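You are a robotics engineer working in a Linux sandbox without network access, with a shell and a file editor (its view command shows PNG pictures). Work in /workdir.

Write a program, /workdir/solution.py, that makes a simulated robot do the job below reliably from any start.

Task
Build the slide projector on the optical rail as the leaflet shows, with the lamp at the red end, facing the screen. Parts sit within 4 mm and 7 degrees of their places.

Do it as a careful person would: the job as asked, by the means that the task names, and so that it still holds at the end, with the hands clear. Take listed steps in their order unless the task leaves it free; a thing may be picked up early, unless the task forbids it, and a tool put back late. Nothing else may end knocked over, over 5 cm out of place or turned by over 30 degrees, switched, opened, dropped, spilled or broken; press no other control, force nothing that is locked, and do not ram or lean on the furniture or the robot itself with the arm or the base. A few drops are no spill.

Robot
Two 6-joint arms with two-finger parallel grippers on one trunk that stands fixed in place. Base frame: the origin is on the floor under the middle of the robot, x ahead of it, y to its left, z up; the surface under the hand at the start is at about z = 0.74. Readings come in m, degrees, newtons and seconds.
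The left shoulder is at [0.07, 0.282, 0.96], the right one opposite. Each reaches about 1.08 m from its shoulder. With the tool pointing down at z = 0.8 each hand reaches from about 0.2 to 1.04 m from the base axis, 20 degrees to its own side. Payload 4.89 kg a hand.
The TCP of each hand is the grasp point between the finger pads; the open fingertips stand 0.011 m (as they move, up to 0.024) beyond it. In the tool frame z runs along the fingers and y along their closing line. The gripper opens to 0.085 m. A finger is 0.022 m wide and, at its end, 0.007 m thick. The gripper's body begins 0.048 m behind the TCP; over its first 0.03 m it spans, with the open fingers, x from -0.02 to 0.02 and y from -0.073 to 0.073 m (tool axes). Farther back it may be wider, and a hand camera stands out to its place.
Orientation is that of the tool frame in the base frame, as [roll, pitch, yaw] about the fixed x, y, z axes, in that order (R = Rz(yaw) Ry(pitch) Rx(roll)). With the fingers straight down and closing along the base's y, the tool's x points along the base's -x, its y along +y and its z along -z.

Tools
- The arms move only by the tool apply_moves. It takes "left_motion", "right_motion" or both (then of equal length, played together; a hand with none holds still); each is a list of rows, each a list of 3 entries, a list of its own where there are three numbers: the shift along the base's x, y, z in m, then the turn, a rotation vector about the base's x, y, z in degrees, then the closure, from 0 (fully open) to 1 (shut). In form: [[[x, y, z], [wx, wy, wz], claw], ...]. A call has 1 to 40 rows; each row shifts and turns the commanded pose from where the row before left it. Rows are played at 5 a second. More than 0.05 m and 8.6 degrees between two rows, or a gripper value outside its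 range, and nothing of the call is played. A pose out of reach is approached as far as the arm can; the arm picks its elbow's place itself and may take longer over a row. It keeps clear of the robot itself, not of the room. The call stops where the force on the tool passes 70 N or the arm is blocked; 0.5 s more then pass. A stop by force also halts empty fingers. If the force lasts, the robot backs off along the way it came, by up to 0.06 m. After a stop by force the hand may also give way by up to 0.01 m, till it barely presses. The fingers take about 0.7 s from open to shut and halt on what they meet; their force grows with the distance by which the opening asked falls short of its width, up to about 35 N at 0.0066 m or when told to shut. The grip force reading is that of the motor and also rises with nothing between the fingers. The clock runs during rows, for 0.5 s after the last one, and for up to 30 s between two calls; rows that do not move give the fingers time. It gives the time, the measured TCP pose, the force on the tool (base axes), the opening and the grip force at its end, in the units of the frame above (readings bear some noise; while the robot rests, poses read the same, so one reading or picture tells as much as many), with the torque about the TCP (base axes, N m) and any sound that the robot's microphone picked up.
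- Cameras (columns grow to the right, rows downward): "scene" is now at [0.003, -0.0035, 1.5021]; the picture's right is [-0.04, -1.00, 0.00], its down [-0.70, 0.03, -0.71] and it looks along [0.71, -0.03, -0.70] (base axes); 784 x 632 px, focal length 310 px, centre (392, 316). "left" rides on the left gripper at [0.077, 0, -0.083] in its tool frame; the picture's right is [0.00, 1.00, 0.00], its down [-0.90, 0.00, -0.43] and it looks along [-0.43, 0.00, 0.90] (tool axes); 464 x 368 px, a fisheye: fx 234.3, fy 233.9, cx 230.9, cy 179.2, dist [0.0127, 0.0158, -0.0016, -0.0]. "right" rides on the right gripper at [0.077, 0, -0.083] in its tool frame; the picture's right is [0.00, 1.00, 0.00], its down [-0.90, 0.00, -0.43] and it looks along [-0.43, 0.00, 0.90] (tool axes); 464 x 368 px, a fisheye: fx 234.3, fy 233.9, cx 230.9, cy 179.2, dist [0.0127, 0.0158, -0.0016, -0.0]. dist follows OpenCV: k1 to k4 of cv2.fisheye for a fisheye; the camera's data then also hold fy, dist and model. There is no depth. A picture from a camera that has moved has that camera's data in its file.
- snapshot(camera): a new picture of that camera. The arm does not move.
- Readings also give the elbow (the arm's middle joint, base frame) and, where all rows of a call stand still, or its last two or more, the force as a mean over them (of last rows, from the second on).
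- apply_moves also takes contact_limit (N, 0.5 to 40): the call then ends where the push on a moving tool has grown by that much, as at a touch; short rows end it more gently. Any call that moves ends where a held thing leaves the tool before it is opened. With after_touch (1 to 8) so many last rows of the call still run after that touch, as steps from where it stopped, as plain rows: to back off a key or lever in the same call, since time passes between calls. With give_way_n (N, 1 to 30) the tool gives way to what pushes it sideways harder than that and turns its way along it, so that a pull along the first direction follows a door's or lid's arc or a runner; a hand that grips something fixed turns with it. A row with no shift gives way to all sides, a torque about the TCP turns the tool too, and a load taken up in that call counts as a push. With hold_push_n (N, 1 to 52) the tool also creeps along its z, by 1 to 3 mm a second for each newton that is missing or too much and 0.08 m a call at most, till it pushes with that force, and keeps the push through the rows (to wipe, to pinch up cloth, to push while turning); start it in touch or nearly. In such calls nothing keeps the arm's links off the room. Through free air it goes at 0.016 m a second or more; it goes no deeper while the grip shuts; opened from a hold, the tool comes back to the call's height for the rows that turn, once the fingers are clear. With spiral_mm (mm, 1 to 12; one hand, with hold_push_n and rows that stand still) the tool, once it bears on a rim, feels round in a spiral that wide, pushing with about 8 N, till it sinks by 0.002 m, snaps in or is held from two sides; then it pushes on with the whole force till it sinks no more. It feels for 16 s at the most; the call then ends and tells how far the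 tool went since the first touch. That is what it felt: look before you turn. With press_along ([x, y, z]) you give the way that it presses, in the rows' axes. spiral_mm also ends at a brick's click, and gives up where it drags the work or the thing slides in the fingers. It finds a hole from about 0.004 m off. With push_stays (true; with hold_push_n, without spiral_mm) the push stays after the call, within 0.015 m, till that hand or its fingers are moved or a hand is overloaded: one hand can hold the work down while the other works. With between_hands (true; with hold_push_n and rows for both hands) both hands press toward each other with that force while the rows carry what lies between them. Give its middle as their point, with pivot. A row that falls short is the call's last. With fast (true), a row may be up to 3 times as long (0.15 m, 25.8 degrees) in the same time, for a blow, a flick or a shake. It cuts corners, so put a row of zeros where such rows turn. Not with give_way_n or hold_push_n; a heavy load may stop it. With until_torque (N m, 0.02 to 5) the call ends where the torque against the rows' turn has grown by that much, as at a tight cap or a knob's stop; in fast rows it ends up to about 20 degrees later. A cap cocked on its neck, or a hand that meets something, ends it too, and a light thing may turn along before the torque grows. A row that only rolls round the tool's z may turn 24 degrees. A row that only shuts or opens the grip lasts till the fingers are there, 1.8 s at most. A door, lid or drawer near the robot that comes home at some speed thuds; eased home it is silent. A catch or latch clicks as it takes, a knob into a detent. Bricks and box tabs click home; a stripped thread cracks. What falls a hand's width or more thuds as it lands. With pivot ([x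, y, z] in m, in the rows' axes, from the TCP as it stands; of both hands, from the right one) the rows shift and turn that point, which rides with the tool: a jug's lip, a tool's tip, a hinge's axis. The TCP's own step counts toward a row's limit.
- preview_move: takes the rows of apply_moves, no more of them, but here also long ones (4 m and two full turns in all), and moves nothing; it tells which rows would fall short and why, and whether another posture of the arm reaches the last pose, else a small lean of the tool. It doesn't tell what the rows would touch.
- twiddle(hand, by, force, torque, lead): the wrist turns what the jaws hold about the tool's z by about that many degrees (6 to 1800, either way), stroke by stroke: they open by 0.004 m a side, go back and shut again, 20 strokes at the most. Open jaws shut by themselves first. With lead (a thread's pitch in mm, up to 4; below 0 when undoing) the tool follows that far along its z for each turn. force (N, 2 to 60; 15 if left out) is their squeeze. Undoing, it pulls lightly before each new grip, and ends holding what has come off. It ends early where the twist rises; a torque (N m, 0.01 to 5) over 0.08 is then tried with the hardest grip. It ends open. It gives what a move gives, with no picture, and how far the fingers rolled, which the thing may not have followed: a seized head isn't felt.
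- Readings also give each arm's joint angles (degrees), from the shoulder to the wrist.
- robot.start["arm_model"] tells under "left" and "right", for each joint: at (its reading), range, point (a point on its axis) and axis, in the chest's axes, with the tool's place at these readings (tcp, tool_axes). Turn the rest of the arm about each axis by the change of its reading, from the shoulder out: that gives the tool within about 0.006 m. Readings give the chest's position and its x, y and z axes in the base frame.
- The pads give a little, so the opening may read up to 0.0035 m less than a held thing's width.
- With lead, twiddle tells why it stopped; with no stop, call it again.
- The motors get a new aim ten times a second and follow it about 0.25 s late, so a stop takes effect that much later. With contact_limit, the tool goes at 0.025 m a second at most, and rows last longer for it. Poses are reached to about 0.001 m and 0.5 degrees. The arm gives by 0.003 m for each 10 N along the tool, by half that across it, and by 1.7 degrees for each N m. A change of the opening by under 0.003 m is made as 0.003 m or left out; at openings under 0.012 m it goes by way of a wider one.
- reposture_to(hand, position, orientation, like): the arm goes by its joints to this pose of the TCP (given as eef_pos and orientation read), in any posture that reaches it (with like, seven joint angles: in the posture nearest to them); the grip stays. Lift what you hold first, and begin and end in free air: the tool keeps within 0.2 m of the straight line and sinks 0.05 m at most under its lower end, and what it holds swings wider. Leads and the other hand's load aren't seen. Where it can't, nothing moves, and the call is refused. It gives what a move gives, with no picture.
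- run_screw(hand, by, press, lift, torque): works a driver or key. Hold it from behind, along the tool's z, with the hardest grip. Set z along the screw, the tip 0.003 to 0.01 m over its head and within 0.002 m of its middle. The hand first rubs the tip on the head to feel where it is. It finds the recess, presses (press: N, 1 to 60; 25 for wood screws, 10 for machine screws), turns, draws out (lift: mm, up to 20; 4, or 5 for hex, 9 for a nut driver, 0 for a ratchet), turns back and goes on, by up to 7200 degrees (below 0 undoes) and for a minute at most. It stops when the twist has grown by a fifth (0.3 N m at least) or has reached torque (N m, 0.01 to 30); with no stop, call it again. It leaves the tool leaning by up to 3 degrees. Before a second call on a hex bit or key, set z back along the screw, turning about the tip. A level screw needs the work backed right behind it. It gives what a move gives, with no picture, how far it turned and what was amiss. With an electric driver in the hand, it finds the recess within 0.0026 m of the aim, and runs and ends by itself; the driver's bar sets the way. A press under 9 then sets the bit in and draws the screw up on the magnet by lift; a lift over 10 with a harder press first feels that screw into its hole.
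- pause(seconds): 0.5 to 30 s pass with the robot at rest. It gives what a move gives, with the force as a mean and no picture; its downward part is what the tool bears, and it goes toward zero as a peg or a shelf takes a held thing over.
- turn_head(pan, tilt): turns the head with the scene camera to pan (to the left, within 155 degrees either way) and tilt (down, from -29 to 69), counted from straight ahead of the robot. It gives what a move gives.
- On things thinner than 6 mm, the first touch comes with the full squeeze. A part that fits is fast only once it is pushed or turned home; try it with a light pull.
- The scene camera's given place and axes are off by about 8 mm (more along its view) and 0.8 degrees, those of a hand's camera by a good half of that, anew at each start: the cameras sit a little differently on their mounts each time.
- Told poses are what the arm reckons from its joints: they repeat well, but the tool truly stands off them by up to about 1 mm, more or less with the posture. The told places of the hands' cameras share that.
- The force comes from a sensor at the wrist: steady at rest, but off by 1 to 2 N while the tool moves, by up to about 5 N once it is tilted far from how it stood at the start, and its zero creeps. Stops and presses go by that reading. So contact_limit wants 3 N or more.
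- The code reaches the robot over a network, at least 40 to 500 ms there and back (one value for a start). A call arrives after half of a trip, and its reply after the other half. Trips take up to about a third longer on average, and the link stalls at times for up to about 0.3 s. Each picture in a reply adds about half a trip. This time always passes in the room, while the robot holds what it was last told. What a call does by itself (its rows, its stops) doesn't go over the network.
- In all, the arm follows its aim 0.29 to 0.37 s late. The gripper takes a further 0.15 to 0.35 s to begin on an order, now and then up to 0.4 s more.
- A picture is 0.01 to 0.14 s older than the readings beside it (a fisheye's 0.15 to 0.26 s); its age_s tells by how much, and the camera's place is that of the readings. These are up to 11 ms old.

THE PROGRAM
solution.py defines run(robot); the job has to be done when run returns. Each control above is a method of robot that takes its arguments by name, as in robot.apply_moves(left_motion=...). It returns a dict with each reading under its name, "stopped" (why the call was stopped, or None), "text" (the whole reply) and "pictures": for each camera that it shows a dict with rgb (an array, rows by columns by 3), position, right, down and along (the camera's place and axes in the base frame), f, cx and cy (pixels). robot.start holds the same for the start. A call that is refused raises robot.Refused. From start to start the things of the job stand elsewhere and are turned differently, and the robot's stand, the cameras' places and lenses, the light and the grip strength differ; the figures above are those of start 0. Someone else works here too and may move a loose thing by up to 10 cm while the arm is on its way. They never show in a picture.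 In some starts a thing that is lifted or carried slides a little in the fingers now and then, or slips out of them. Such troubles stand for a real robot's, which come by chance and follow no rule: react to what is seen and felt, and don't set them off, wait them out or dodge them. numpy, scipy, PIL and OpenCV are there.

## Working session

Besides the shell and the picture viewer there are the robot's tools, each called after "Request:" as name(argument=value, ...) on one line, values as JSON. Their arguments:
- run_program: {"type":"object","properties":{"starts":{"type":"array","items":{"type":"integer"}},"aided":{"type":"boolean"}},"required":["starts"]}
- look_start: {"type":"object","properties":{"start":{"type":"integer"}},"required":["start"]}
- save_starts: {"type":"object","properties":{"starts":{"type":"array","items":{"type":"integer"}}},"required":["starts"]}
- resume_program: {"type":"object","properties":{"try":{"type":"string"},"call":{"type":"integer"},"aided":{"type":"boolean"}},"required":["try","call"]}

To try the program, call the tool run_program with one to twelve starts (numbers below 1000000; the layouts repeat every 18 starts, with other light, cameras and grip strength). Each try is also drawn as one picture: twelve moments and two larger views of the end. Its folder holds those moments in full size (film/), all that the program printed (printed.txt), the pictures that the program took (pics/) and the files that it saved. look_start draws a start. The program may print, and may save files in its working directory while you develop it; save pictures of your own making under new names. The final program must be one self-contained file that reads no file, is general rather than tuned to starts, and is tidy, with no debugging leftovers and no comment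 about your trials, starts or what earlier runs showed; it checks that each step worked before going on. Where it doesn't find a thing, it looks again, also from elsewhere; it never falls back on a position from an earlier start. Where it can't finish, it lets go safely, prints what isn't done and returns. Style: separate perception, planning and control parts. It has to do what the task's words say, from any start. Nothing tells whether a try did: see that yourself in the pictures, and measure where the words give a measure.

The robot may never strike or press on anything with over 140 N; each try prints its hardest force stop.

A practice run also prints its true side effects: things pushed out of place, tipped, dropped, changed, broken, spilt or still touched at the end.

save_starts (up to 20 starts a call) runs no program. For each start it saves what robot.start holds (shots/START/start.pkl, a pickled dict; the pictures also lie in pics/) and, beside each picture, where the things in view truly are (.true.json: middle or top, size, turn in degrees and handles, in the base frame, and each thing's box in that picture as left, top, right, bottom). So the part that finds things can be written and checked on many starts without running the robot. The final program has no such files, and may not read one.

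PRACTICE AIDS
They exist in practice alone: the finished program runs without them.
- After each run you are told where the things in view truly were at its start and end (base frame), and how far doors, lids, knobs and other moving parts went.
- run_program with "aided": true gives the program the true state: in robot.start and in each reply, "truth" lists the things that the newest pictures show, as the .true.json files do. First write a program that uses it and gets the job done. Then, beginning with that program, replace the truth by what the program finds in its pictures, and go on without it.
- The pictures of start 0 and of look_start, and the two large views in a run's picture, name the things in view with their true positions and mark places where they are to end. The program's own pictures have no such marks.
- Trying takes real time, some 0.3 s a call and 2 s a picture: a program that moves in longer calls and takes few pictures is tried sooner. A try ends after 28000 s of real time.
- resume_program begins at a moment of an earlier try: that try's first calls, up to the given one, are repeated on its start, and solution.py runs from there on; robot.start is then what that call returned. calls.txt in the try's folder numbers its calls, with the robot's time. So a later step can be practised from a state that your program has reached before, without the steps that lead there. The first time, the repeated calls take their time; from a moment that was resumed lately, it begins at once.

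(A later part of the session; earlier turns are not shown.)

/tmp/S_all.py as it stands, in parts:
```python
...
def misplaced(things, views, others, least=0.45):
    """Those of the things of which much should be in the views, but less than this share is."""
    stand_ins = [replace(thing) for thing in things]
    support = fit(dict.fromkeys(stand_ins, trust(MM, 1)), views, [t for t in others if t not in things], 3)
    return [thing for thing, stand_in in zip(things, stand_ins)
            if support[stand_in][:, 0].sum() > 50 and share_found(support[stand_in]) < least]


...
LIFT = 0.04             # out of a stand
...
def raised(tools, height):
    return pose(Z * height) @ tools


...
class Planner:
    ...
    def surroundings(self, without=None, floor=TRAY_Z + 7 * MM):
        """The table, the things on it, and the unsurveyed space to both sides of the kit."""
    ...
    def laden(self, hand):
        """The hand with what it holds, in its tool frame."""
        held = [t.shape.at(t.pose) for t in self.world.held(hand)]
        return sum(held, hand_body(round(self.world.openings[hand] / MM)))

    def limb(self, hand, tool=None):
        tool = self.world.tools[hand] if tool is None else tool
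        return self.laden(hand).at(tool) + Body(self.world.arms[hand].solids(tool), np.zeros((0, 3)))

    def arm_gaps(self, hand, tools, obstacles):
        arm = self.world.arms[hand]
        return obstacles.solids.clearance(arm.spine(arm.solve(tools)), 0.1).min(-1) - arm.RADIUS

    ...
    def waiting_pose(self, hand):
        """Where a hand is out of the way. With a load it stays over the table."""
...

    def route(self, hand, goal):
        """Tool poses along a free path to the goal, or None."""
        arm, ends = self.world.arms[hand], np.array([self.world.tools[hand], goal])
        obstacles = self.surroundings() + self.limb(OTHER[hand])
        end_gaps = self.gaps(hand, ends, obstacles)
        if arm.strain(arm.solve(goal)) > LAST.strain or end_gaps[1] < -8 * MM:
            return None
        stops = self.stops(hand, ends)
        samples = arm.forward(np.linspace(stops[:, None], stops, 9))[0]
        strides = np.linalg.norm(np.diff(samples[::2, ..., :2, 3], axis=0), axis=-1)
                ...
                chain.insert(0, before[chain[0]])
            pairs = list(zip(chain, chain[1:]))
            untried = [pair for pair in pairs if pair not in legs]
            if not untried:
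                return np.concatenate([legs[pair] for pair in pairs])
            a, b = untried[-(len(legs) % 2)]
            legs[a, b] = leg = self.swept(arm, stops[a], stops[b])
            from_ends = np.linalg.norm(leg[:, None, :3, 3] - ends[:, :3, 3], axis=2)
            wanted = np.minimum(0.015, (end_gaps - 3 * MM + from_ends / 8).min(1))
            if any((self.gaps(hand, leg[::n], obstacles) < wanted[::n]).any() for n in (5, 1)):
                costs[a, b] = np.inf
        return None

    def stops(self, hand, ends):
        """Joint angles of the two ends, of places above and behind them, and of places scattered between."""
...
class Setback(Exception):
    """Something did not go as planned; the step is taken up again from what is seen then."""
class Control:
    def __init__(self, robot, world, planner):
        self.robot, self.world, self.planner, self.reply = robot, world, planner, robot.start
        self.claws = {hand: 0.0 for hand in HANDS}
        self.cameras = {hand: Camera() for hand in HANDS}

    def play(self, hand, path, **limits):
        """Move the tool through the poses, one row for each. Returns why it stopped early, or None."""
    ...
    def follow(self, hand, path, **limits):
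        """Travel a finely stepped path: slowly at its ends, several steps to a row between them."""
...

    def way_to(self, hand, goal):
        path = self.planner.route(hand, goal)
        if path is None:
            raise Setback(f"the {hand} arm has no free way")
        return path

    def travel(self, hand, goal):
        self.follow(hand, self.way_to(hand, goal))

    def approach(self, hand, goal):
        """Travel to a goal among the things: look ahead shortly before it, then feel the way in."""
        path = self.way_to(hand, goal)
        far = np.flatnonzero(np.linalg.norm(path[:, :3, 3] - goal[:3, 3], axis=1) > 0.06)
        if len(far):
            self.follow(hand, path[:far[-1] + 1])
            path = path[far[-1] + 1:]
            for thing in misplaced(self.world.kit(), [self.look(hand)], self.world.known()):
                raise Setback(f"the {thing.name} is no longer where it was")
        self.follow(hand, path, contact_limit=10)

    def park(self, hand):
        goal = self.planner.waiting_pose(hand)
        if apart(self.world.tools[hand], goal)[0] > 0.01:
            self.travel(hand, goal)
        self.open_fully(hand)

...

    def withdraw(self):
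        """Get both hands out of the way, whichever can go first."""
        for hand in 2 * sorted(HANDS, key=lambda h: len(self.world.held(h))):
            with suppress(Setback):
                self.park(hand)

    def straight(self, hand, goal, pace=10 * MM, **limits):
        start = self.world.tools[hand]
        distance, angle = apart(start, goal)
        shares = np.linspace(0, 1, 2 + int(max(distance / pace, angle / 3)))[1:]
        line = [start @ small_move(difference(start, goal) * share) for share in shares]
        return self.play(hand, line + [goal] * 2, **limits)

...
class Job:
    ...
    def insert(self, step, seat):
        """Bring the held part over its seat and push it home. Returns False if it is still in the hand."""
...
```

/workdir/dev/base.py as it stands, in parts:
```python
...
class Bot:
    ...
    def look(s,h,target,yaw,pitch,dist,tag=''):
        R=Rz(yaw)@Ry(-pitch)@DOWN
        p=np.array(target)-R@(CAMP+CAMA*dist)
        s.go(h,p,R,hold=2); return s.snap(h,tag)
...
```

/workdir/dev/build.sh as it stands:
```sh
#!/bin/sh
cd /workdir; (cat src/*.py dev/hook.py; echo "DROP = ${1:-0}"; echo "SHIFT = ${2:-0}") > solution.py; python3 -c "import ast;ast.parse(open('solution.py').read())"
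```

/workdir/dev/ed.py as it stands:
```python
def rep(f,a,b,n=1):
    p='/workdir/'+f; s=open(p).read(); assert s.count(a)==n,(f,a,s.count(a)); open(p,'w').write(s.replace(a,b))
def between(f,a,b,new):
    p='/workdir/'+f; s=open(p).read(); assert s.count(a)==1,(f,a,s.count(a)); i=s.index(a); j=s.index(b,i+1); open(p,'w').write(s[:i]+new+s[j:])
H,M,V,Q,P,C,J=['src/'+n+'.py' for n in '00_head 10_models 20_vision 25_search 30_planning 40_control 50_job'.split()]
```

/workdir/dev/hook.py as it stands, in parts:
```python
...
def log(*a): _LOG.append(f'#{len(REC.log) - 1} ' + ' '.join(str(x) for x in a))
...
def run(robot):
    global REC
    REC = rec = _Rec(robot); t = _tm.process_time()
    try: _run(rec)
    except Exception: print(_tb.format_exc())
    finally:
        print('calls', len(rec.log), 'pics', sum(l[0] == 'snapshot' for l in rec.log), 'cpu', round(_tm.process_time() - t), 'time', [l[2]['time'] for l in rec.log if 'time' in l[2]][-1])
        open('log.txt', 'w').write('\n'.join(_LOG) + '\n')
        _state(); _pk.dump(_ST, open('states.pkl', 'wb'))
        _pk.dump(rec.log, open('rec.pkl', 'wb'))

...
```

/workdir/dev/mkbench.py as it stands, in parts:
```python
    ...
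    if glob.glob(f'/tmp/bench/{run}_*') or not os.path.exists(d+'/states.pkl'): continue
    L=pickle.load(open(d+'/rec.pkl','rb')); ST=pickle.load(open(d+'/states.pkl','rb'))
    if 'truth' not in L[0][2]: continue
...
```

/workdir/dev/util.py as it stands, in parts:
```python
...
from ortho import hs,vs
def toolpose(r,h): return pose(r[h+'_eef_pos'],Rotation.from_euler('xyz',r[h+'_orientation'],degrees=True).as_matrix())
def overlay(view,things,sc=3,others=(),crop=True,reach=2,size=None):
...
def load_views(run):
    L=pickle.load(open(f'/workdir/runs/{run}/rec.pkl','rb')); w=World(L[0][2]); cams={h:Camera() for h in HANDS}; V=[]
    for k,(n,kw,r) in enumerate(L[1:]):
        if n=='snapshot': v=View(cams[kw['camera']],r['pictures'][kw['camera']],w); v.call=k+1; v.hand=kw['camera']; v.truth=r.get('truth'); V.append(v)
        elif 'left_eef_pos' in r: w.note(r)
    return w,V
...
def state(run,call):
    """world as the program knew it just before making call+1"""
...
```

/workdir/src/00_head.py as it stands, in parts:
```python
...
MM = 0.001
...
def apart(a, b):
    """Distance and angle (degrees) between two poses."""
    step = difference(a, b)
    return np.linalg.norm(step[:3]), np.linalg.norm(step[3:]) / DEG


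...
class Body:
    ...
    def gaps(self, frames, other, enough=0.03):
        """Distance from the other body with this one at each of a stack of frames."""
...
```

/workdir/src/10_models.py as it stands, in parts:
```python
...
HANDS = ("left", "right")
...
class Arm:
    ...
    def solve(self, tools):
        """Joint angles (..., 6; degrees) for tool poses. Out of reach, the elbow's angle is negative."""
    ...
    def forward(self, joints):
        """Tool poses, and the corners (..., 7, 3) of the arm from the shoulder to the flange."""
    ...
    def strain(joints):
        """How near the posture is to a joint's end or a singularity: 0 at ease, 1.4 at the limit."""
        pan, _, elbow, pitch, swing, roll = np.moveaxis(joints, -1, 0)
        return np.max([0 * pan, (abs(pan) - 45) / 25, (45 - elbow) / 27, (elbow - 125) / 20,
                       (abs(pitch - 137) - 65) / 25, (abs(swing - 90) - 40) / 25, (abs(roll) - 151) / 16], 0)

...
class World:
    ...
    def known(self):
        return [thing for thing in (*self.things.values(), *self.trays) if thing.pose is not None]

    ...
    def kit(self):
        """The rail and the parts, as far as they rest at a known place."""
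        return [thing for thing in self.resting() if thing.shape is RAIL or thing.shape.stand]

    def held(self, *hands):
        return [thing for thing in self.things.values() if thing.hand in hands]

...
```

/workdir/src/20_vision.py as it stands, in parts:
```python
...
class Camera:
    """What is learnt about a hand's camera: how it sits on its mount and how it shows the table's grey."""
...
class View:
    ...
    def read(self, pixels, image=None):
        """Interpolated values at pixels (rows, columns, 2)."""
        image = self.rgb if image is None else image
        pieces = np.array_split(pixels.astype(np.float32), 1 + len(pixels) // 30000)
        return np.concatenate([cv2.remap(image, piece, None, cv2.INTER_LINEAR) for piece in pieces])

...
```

Request:
run_program(starts=[127,128,129,134,138,139,143,135], aided=true)

```text
start 127: the program ran to its end; ended at 2024 s after 692 calls; force stops 0; side effects: none; picture: runs/017_start127/film.png
truly, at the start (base frame, m): optical rail middle [0.86, 0.02, 0.766], turned 25.0 degrees; projector lamp middle [0.948, 0.333, 0.771], turned 170.0 degrees; slot holder middle [0.748, 0.34, 0.793], turned -96.0 degrees; slot holder middle [0.888, 0.425, 0.793], turned -96.0 degrees; projection screen middle [0.759, 0.44, 0.807], turned -96.0 degrees; colour filter middle [0.795, -0.259, 0.776], turned -93.0 degrees; arrow slide middle [0.792, -0.324, 0.776], turned -93.0 degrees; mounted lens middle [0.799, -0.194, 0.776], turned -93.0 degrees; optics post tray middle [0.823, 0.382, 0.753], turned -96.0 degrees; optics mount tray middle [0.835, -0.261, 0.751], turned -93.0 degrees
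truly, at the end (base frame, m): optical rail middle [0.86, 0.02, 0.766], turned 25.0 degrees; projector lamp middle [0.771, 0.143, 0.766], turned -50.0 degrees; slot holder middle [0.901, 0.038, 0.812], turned -155.0 degrees; slot holder middle [0.828, 0.005, 0.812], turned -157.0 degrees; projection screen middle [0.982, 0.076, 0.826], turned -155.0 degrees; colour filter middle [0.731, 0.184, 0.746], turned 140.0 degrees; arrow slide middle [0.792, -0.324, 0.776], turned -93.0 degrees; mounted lens middle [0.799, -0.194, 0.776], turned -93.0 degrees; empty can middle [0.41, -0.66, 0.957], turned 180.0 degrees; empty can middle [0.495, -0.66, 0.957], turned 180.0 degrees
truly, parts that move: sandwich press switch turns from -7 (shut) to 7 (open) degrees: -7 at the start, -7 to -7 on the way, -7 at the end; black player clock key slides from 0 (shut) to 3 (open) mm: -0 at the start, -0 to -0 on the way, -0 at the end; clock reset key slides from 0 (shut) to 3 (open) mm: -0 at the start, -0 to -0 on the way, -0 at the end; white player clock key slides from 0 (shut) to 3 (open) mm: -0 at the start, -0 to -0 on the way, -0 at the end
Setback: the lamp is no longer where it was
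Setback: the lamp is no longer where it was
Setback: the lamp is no longer where it was
Setback: the lamp is no longer where it was
Setback: the second holder slipped out of the fingers
Setback: the screen slipped out of the fingers
Setback: the colour filter slipped out of the fingers
Setback: the lamp is no longer where it was
Setback: the colour filter had to be put down
Setback: the first holder is no longer where it was
Setback: the first holder is no longer where it was
Setback: the first holder is no longer where it was
Setback: the lamp had to be put down
Setback: the first holder is no longer where it was
Setback: the first holder is no longer where it was
Setback: the first holder is no longer where it was
Not done, not in place: lamp, colour filter, arrow slide, lens
calls 689 pics 265 cpu 194 time 2024.1

start 128: the program ran to its end; ended at 1771 s after 608 calls; force stops 0; side effects: none; picture: runs/017_start128/film.png
truly, at the start (base frame, m): optical rail middle [0.92, 0.112, 0.766], turned 169.0 degrees; projector lamp middle [0.934, 0.323, 0.796], turned -88.0 degrees; slot holder middle [0.804, 0.319, 0.793], turned -88.0 degrees; slot holder middle [0.93, 0.425, 0.793], turned -88.0 degrees; projection screen middle [0.8, 0.419, 0.807], turned -88.0 degrees; colour filter middle [0.839, -0.244, 0.776], turned -91.0 degrees; arrow slide middle [0.838, -0.309, 0.776], turned -91.0 degrees; mounted lens middle [0.84, -0.179, 0.776], turned -91.0 degrees; optics post tray middle [0.872, 0.372, 0.753], turned -88.0 degrees; optics mount tray middle [0.879, -0.245, 0.751], turned -91.0 degrees; clock reset key middle [0.6, 0.81, 0.783], slid to -0.0 (shut 0.0, open 0.003); black player clock key middle [0.655, 0.81, 0.786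], slid to -0.0 (shut 0.0, open 0.003); white player clock key middle [0.545, 0.81, 0.786], slid to -0.0 (shut 0.0, open 0.003)
truly, at the end (base frame, m): optical rail middle [0.92, 0.112, 0.766], turned 169.0 degrees; projector lamp middle [1.041, 0.089, 0.815], turned 169.0 degrees; slot holder middle [0.955, 0.105, 0.812], turned 169.0 degrees; slot holder middle [0.876, 0.12, 0.812], turned -10.0 degrees; projection screen middle [0.788, 0.137, 0.826], turned 169.0 degrees; colour filter middle [1.022, 0.092, 0.851], turned 169.0 degrees; arrow slide middle [0.955, 0.105, 0.851], turned -11.0 degrees; mounted lens middle [0.876, 0.12, 0.851], turned 169.0 degrees; empty can middle [0.46, -0.61, 0.957], turned 180.0 degrees; empty can middle [0.545, -0.61, 0.957], turned 180.0 degrees
truly, parts that move: clock reset key slides from 0 (shut) to 3 (open) mm: -0 at the start, -0 to -0 on the way, -0 at the end; black player clock key slides from 0 (shut) to 3 (open) mm: -0 at the start, -0 to -0 on the way, -0 at the end; white player clock key slides from 0 (shut) to 3 (open) mm: -0 at the start, -0 to -0 on the way, -0 at the end; sandwich press switch turns from -7 (shut) to 7 (open) degrees: -7 at the start, -7 to -7 on the way, -7 at the end
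Setback: the first holder slipped out of the fingers
Setback: the second holder slipped out of the fingers
Setback: the screen slipped out of the fingers
Setback: the rail is no longer where it was
Setback: the colour filter slipped out of the fingers
Setback: the colour filter is no longer where it was
The projector is built.
calls 605 pics 205 cpu 101 time 1770.5

start 129: the program ran to its end; ended at 1430 s after 489 calls; force stops 0; side effects: none; picture: runs/017_start129/film.png
truly, at the start (base frame, m): optical rail middle [0.894, -0.043, 0.766], turned -53.0 degrees; projector lamp middle [0.943, 0.217, 0.796], turned -89.0 degrees; slot holder middle [0.813, 0.218, 0.793], turned -89.0 degrees; slot holder middle [0.942, 0.319, 0.793], turned -89.0 degrees; projection screen middle [0.812, 0.318, 0.807], turned -89.0 degrees; colour filter middle [0.848, -0.344, 0.776], turned -91.0 degrees; arrow slide middle [0.848, -0.409, 0.776], turned -91.0 degrees; mounted lens middle [0.849, -0.279, 0.776], turned -91.0 degrees; optics post tray middle [0.882, 0.269, 0.753], turned -89.0 degrees
truly, at the end (base frame, m): optical rail middle [0.894, -0.043, 0.766], turned -53.0 degrees; projector lamp middle [0.82, 0.056, 0.815], turned -52.0 degrees; slot holder middle [0.921, -0.079, 0.812], turned 127.0 degrees; slot holder middle [0.873, -0.015, 0.812], turned 127.0 degrees; projection screen middle [0.975, -0.15, 0.826], turned -53.0 degrees; colour filter middle [0.832, 0.04, 0.851], turned -53.0 degrees; arrow slide middle [0.873, -0.015, 0.851], turned -53.0 degrees; mounted lens middle [0.922, -0.079, 0.851], turned -53.0 degrees; empty can middle [0.46, -0.71, 0.957], turned 180.0 degrees; empty can middle [0.545, -0.71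, 0.957], turned 180.0 degrees; white player clock key middle [0.545, 0.71, 0.786], slid to -0.0 (shut 0.0, open 0.003)
truly, parts that move: white player clock key slides from 0 (shut) to 3 (open) mm: -0 at the start, -0 to -0 on the way, -0 at the end; black player clock key slides from 0 (shut) to 3 (open) mm: -0 at the start, -0 to -0 on the way, -0 at the end; sandwich press switch turns from -7 (shut) to 7 (open) degrees: -7 at the start, -7 to -7 on the way, -7 at the end
Setback: the rail is no longer where it was
Setback: the lamp is no longer where it was
Setback: the lamp is no longer where it was
Setback: the lamp is no longer where it was
Setback: the arrow slide slipped out of the fingers
Setback: the lens slipped out of the fingers
The projector is built.
calls 487 pics 179 cpu 89 time 1429.7

start 134: the program ran to its end; ended at 581 s after 195 calls; force stops 0; side effects: op holder2 is still touched; picture: runs/017_start134/film.png
truly, at the start (base frame, m): optical rail middle [0.846, -0.057, 0.766], turned -45.0 degrees; projector lamp middle [0.998, 0.186, 0.774], turned 131.0 degrees; slot holder middle [0.806, 0.21, 0.793], turned -90.0 degrees; slot holder middle [0.936, 0.309, 0.793], turned -90.0 degrees; projection screen middle [0.806, 0.31, 0.807], turned -90.0 degrees; colour filter middle [0.837, -0.386, 0.776], turned -91.0 degrees; arrow slide middle [0.836, -0.451, 0.776], turned -91.0 degrees; mounted lens middle [0.837, -0.321, 0.776], turned -91.0 degrees; optics post tray middle [0.876, 0.26, 0.753], turned -90.0 degrees; optics mount tray middle [0.877, -0.386, 0.751], turned -91.0 degrees
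truly, at the end (base frame, m): optical rail middle [0.846, -0.057, 0.766], turned -45.0 degrees; projector lamp middle [0.759, 0.03, 0.815], turned -45.0 degrees; slot holder middle [0.807, 0.21, 0.793], turned -90.0 degrees; slot holder middle [0.886, 0.266, 0.79], turned -131.0 degrees; projection screen middle [0.807, 0.31, 0.807], turned -90.0 degrees; colour filter middle [0.837, -0.386, 0.776], turned -91.0 degrees; arrow slide middle [0.836, -0.451, 0.776], turned -91.0 degrees; mounted lens middle [0.837, -0.321, 0.776], turned -91.0 degrees; optics post tray middle [0.876, 0.26, 0.753], turned -90.0 degrees; empty can middle [0.46, -0.76, 0.957], turned 180.0 degrees; empty can middle [0.545, -0.76, 0.957], turned 180.0 degrees; blue patch plug middle [1.306, 0.239, 0.75], turned 180.0 degrees
truly, parts that move: white player clock key slides from 0 (shut) to 3 (open) mm: -0 at the start, -0 to -0 on the way, -0 at the end; clock reset key slides from 0 (shut) to 3 (open) mm: -0 at the start, -0 to -0 on the way, -0 at the end; black player clock key slides from 0 (shut) to 3 (open) mm: -0 at the start, -0 to -0 on the way, -0 at the end
Setback: the lamp slipped out of the fingers
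Setback: the rail is no longer where it was
Setback: the first holder slipped out of the fingers
Setback: the left arm has no free way
Setback: the left arm has no free way
Setback: the left arm has no free way
Setback: the left arm has no free way
Setback: the left arm has no free way
Setback: the left arm has no free way
Setback: the left arm has no free way
Setback: the left arm has no free way
Setback: the left arm has no free way
Setback: the left arm has no free way
Setback: the left arm has no free way
Not done, not in place: first holder, second holder, screen, colour filter, arrow slide, lens
calls 194 pics 70 cpu 70 time 580.8

start 138: the program ran to its end; ended at 1670 s after 558 calls; force stops 0; side effects: none; picture: runs/017_start138/film.png
truly, at the start (base frame, m): optical rail middle [0.904, 0.097, 0.766], turned 141.0 degrees; projector lamp middle [1.031, 0.408, 0.771], turned -175.0 degrees; slot holder middle [0.822, 0.382, 0.793], turned -89.0 degrees; slot holder middle [0.949, 0.484, 0.793], turned -89.0 degrees; projection screen middle [0.819, 0.481, 0.807], turned -89.0 degrees; colour filter middle [0.845, -0.183, 0.776], turned -93.0 degrees; arrow slide middle [0.841, -0.247, 0.776], turned -93.0 degrees; mounted lens middle [0.848, -0.118, 0.776], turned -93.0 degrees; optics post tray middle [0.89, 0.433, 0.753], turned -89.0 degrees
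truly, at the end (base frame, m): optical rail middle [0.904, 0.097, 0.766], turned 141.0 degrees; projector lamp middle [1.0, 0.02, 0.815], turned 141.0 degrees; slot holder middle [0.869, 0.126, 0.812], turned 141.0 degrees; slot holder middle [0.931, 0.076, 0.812], turned -39.0 degrees; projection screen middle [0.799, 0.183, 0.826], turned -39.0 degrees; colour filter middle [0.984, 0.032, 0.851], turned -39.0 degrees; arrow slide middle [0.931, 0.076, 0.851], turned -39.0 degrees; mounted lens middle [0.87, 0.126, 0.851], turned -39.0 degrees; empty can middle [0.46, -0.56, 0.957], turned 180.0 degrees; empty can middle [0.545, -0.56, 0.957], turned 180.0 degrees
truly, parts that move: sandwich press switch turns from -7 (shut) to 7 (open) degrees: -7 at the start, -7 to -7 on the way, -7 at the end; black player clock key slides from 0 (shut) to 3 (open) mm: -0 at the start, -0 to -0 on the way, -0 at the end
Setback: the lamp slipped out of the fingers
Setback: the rail is no longer where it was
Setback: the first holder slipped out of the fingers
Setback: the first holder is no longer where it was
Setback: the first holder is no longer where it was
Setback: the second holder slipped out of the fingers
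Setback: the colour filter slipped out of the fingers
The projector is built.
calls 555 pics 197 cpu 103 time 1670.3

start 139: the program ran to its end; ended at 1700 s after 571 calls; force stops 0; side effects: none; picture: runs/017_start139/film.png
truly, at the start (base frame, m): optical rail middle [0.797, -0.079, 0.766], turned 35.0 degrees; projector lamp middle [0.914, 0.216, 0.771], turned 172.0 degrees; slot holder middle [0.705, 0.199, 0.793], turned -90.0 degrees; slot holder middle [0.835, 0.299, 0.793], turned -90.0 degrees; projection screen middle [0.705, 0.299, 0.807], turned -90.0 degrees; colour filter middle [0.731, -0.38, 0.776], turned -94.0 degrees; arrow slide middle [0.727, -0.445, 0.776], turned -94.0 degrees; mounted lens middle [0.735, -0.316, 0.776], turned -94.0 degrees; optics post tray middle [0.775, 0.249, 0.753], turned -90.0 degrees; optics mount tray middle [0.771, -0.383, 0.751], turned -94.0 degrees
truly, at the end (base frame, m): optical rail middle [0.798, -0.081, 0.766], turned 36.0 degrees; projector lamp middle [0.698, -0.152, 0.815], turned 36.0 degrees; slot holder middle [0.77, -0.101, 0.812], turned -145.0 degrees; slot holder middle [0.835, -0.054, 0.812], turned -143.0 degrees; projection screen middle [0.907, -0.002, 0.826], turned -144.0 degrees; colour filter middle [0.714, -0.141, 0.851], turned -145.0 degrees; arrow slide middle [0.77, -0.102, 0.851], turned -145.0 degrees; mounted lens middle [0.835, -0.054, 0.851], turned -143.0 degrees; empty can middle [0.445, -0.76, 0.957], turned 180.0 degrees; empty can middle [0.36, -0.76, 0.957], turned 180.0 degrees; white player clock key middle [0.445, 0.66, 0.786], slid to -0.0 (shut 0.0, open 0.003); clock reset key middle [0.5, 0.66, 0.783], slid to -0.0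 (shut 0.0, open 0.003); black player clock key middle [0.555, 0.66, 0.786], slid to -0.0 (shut 0.0, open 0.003); chess clock middle [0.5, 0.66, 0.752], turned 180.0 degrees
truly, parts that move: white player clock key slides from 0 (shut) to 3 (open) mm: -0 at the start, -0 to -0 on the way, -0 at the end; clock reset key slides from 0 (shut) to 3 (open) mm: -0 at the start, -0 to -0 on the way, -0 at the end; black player clock key slides from 0 (shut) to 3 (open) mm: -0 at the start, -0 to -0 on the way, -0 at the end; sandwich press switch turns from -7 (shut) to 7 (open) degrees: -7 at the start, -7 to -7 on the way, -7 at the end; sandwich press plate turns from 0 (shut) to 100 (open) degrees: -0 at the start, -0 to -0 on the way, -0 at the end; kitchen scale tare button slides from 0 (shut) to 2 (open) mm: -0 at the start, -0 to -0 on the way, -0 at the end
Setback: the lamp is no longer where it was
Setback: the lamp is no longer where it was
Setback: the lamp is no longer where it was
Setback: the lamp is no longer where it was
Setback: the right arm stopped on its way: stopped in row 6 (right hand): the force on the tool changed by as much as was asked; the commanded pose now lies on the row's line, as far along as the tool got
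Setback: the screen slipped out of the fingers
Setback: the screen is not where it seemed to be
Setback: the colour filter slipped out of the fingers
The projector is built.
calls 568 pics 219 cpu 160 time 1700.2

start 143: the program ran to its end; ended at 1456 s after 519 calls; force stops 0; side effects: none; picture: runs/017_start143/film.png
truly, at the start (base frame, m): optical rail middle [0.79, 0.078, 0.766], turned -113.0 degrees; projector lamp middle [0.933, 0.289, 0.775], turned -62.0 degrees; slot holder middle [0.767, 0.342, 0.793], turned -89.0 degrees; slot holder middle [0.896, 0.443, 0.793], turned -89.0 degrees; projection screen middle [0.766, 0.442, 0.807], turned -89.0 degrees; colour filter middle [0.794, -0.249, 0.776], turned -92.0 degrees; arrow slide middle [0.792, -0.314, 0.776], turned -92.0 degrees; mounted lens middle [0.795, -0.184, 0.776], turned -92.0 degrees; optics post tray middle [0.837, 0.393, 0.753], turned -89.0 degrees; optics mount tray middle [0.834, -0.25, 0.751], turned -92.0 degrees
truly, at the end (base frame, m): optical rail middle [0.79, 0.078, 0.766], turned -113.0 degrees; projector lamp middle [0.839, 0.191, 0.815], turned -113.0 degrees; slot holder middle [0.772, 0.037, 0.812], turned -114.0 degrees; slot holder middle [0.804, 0.11, 0.812], turned -113.0 degrees; projection screen middle [0.737, -0.046, 0.826], turned -113.0 degrees; colour filter middle [0.831, 0.173, 0.851], turned -113.0 degrees; arrow slide middle [0.804, 0.111, 0.851], turned 67.0 degrees; mounted lens middle [0.772, 0.036, 0.851], turned -114.0 degrees; empty can middle [0.41, -0.61, 0.957], turned 180.0 degrees; empty can middle [0.495, -0.61, 0.957], turned 180.0 degrees
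truly, parts that move: sandwich press switch turns from -7 (shut) to 7 (open) degrees: -7 at the start, -7 to -7 on the way, -7 at the end; black player clock key slides from 0 (shut) to 3 (open) mm: -0 at the start, -0 to -0 on the way, -0 at the end; clock reset key slides from 0 (shut) to 3 (open) mm: -0 at the start, -0 to -0 on the way, -0 at the end
Setback: the lamp is no longer where it was
Setback: the lamp is no longer where it was
Setback: the lamp slipped out of the fingers
Setback: the lamp is no longer where it was
Setback: the screen slipped out of the fingers
Setback: the screen slipped out of the fingers
Setback: the colour filter slipped out of the fingers
The projector is built.
calls 516 pics 191 cpu 118 time 1455.9

start 135: the program ran to its end; ended at 1603 s after 569 calls; force stops 0; side effects: none; picture: runs/017_start135/film.png
truly, at the start (base frame, m): optical rail middle [0.813, 0.031, 0.766], turned -132.0 degrees; projector lamp middle [0.825, 0.288, 0.796], turned -89.0 degrees; slot holder middle [0.695, 0.288, 0.793], turned -89.0 degrees; slot holder middle [0.824, 0.39, 0.793], turned -89.0 degrees; projection screen middle [0.694, 0.388, 0.807], turned -89.0 degrees; colour filter middle [0.754, -0.297, 0.776], turned -89.0 degrees; arrow slide middle [0.755, -0.362, 0.776], turned -89.0 degrees; mounted lens middle [0.752, -0.232, 0.776], turned -89.0 degrees; optics post tray middle [0.764, 0.339, 0.753], turned -89.0 degrees; optics mount tray middle [0.794, -0.296, 0.751], turned -89.0 degrees
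truly, at the end (base frame, m): optical rail middle [0.813, 0.031, 0.766], turned -132.0 degrees; projector lamp middle [0.896, 0.123, 0.815], turned -132.0 degrees; slot holder middle [0.837, 0.057, 0.812], turned -132.0 degrees; slot holder middle [0.783, -0.002, 0.812], turned -132.0 degrees; projection screen middle [0.723, -0.069, 0.826], turned -132.0 degrees; colour filter middle [0.882, 0.108, 0.851], turned 49.0 degrees; arrow slide middle [0.837, 0.056, 0.851], turned 48.0 degrees; mounted lens middle [0.783, -0.002, 0.851], turned -132.0 degrees; empty can middle [0.445, -0.66, 0.957], turned 180.0 degrees; empty can middle [0.36, -0.66, 0.957], turned 180.0 degrees
truly, parts that move: sandwich press switch turns from -7 (shut) to 7 (open) degrees: -7 at the start, -7 to -7 on the way, -7 at the end; black player clock key slides from 0 (shut) to 3 (open) mm: -0 at the start, -0 to -0 on the way, -0 at the end; clock reset key slides from 0 (shut) to 3 (open) mm: -0 at the start, -0 to -0 on the way, -0 at the end
Setback: the rail is no longer where it was
Setback: the rail is no longer where it was
Setback: the first holder is no longer where it was
Setback: the second holder slipped out of the fingers
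Setback: the colour filter slipped out of the fingers
Setback: the colour filter is no longer where it was
Setback: the colour filter lay where no grip leads it to its seat
Setback: the colour filter lay where no grip leads it to its seat
The projector is built.
calls 566 pics 205 cpu 101 time 1602.8
```

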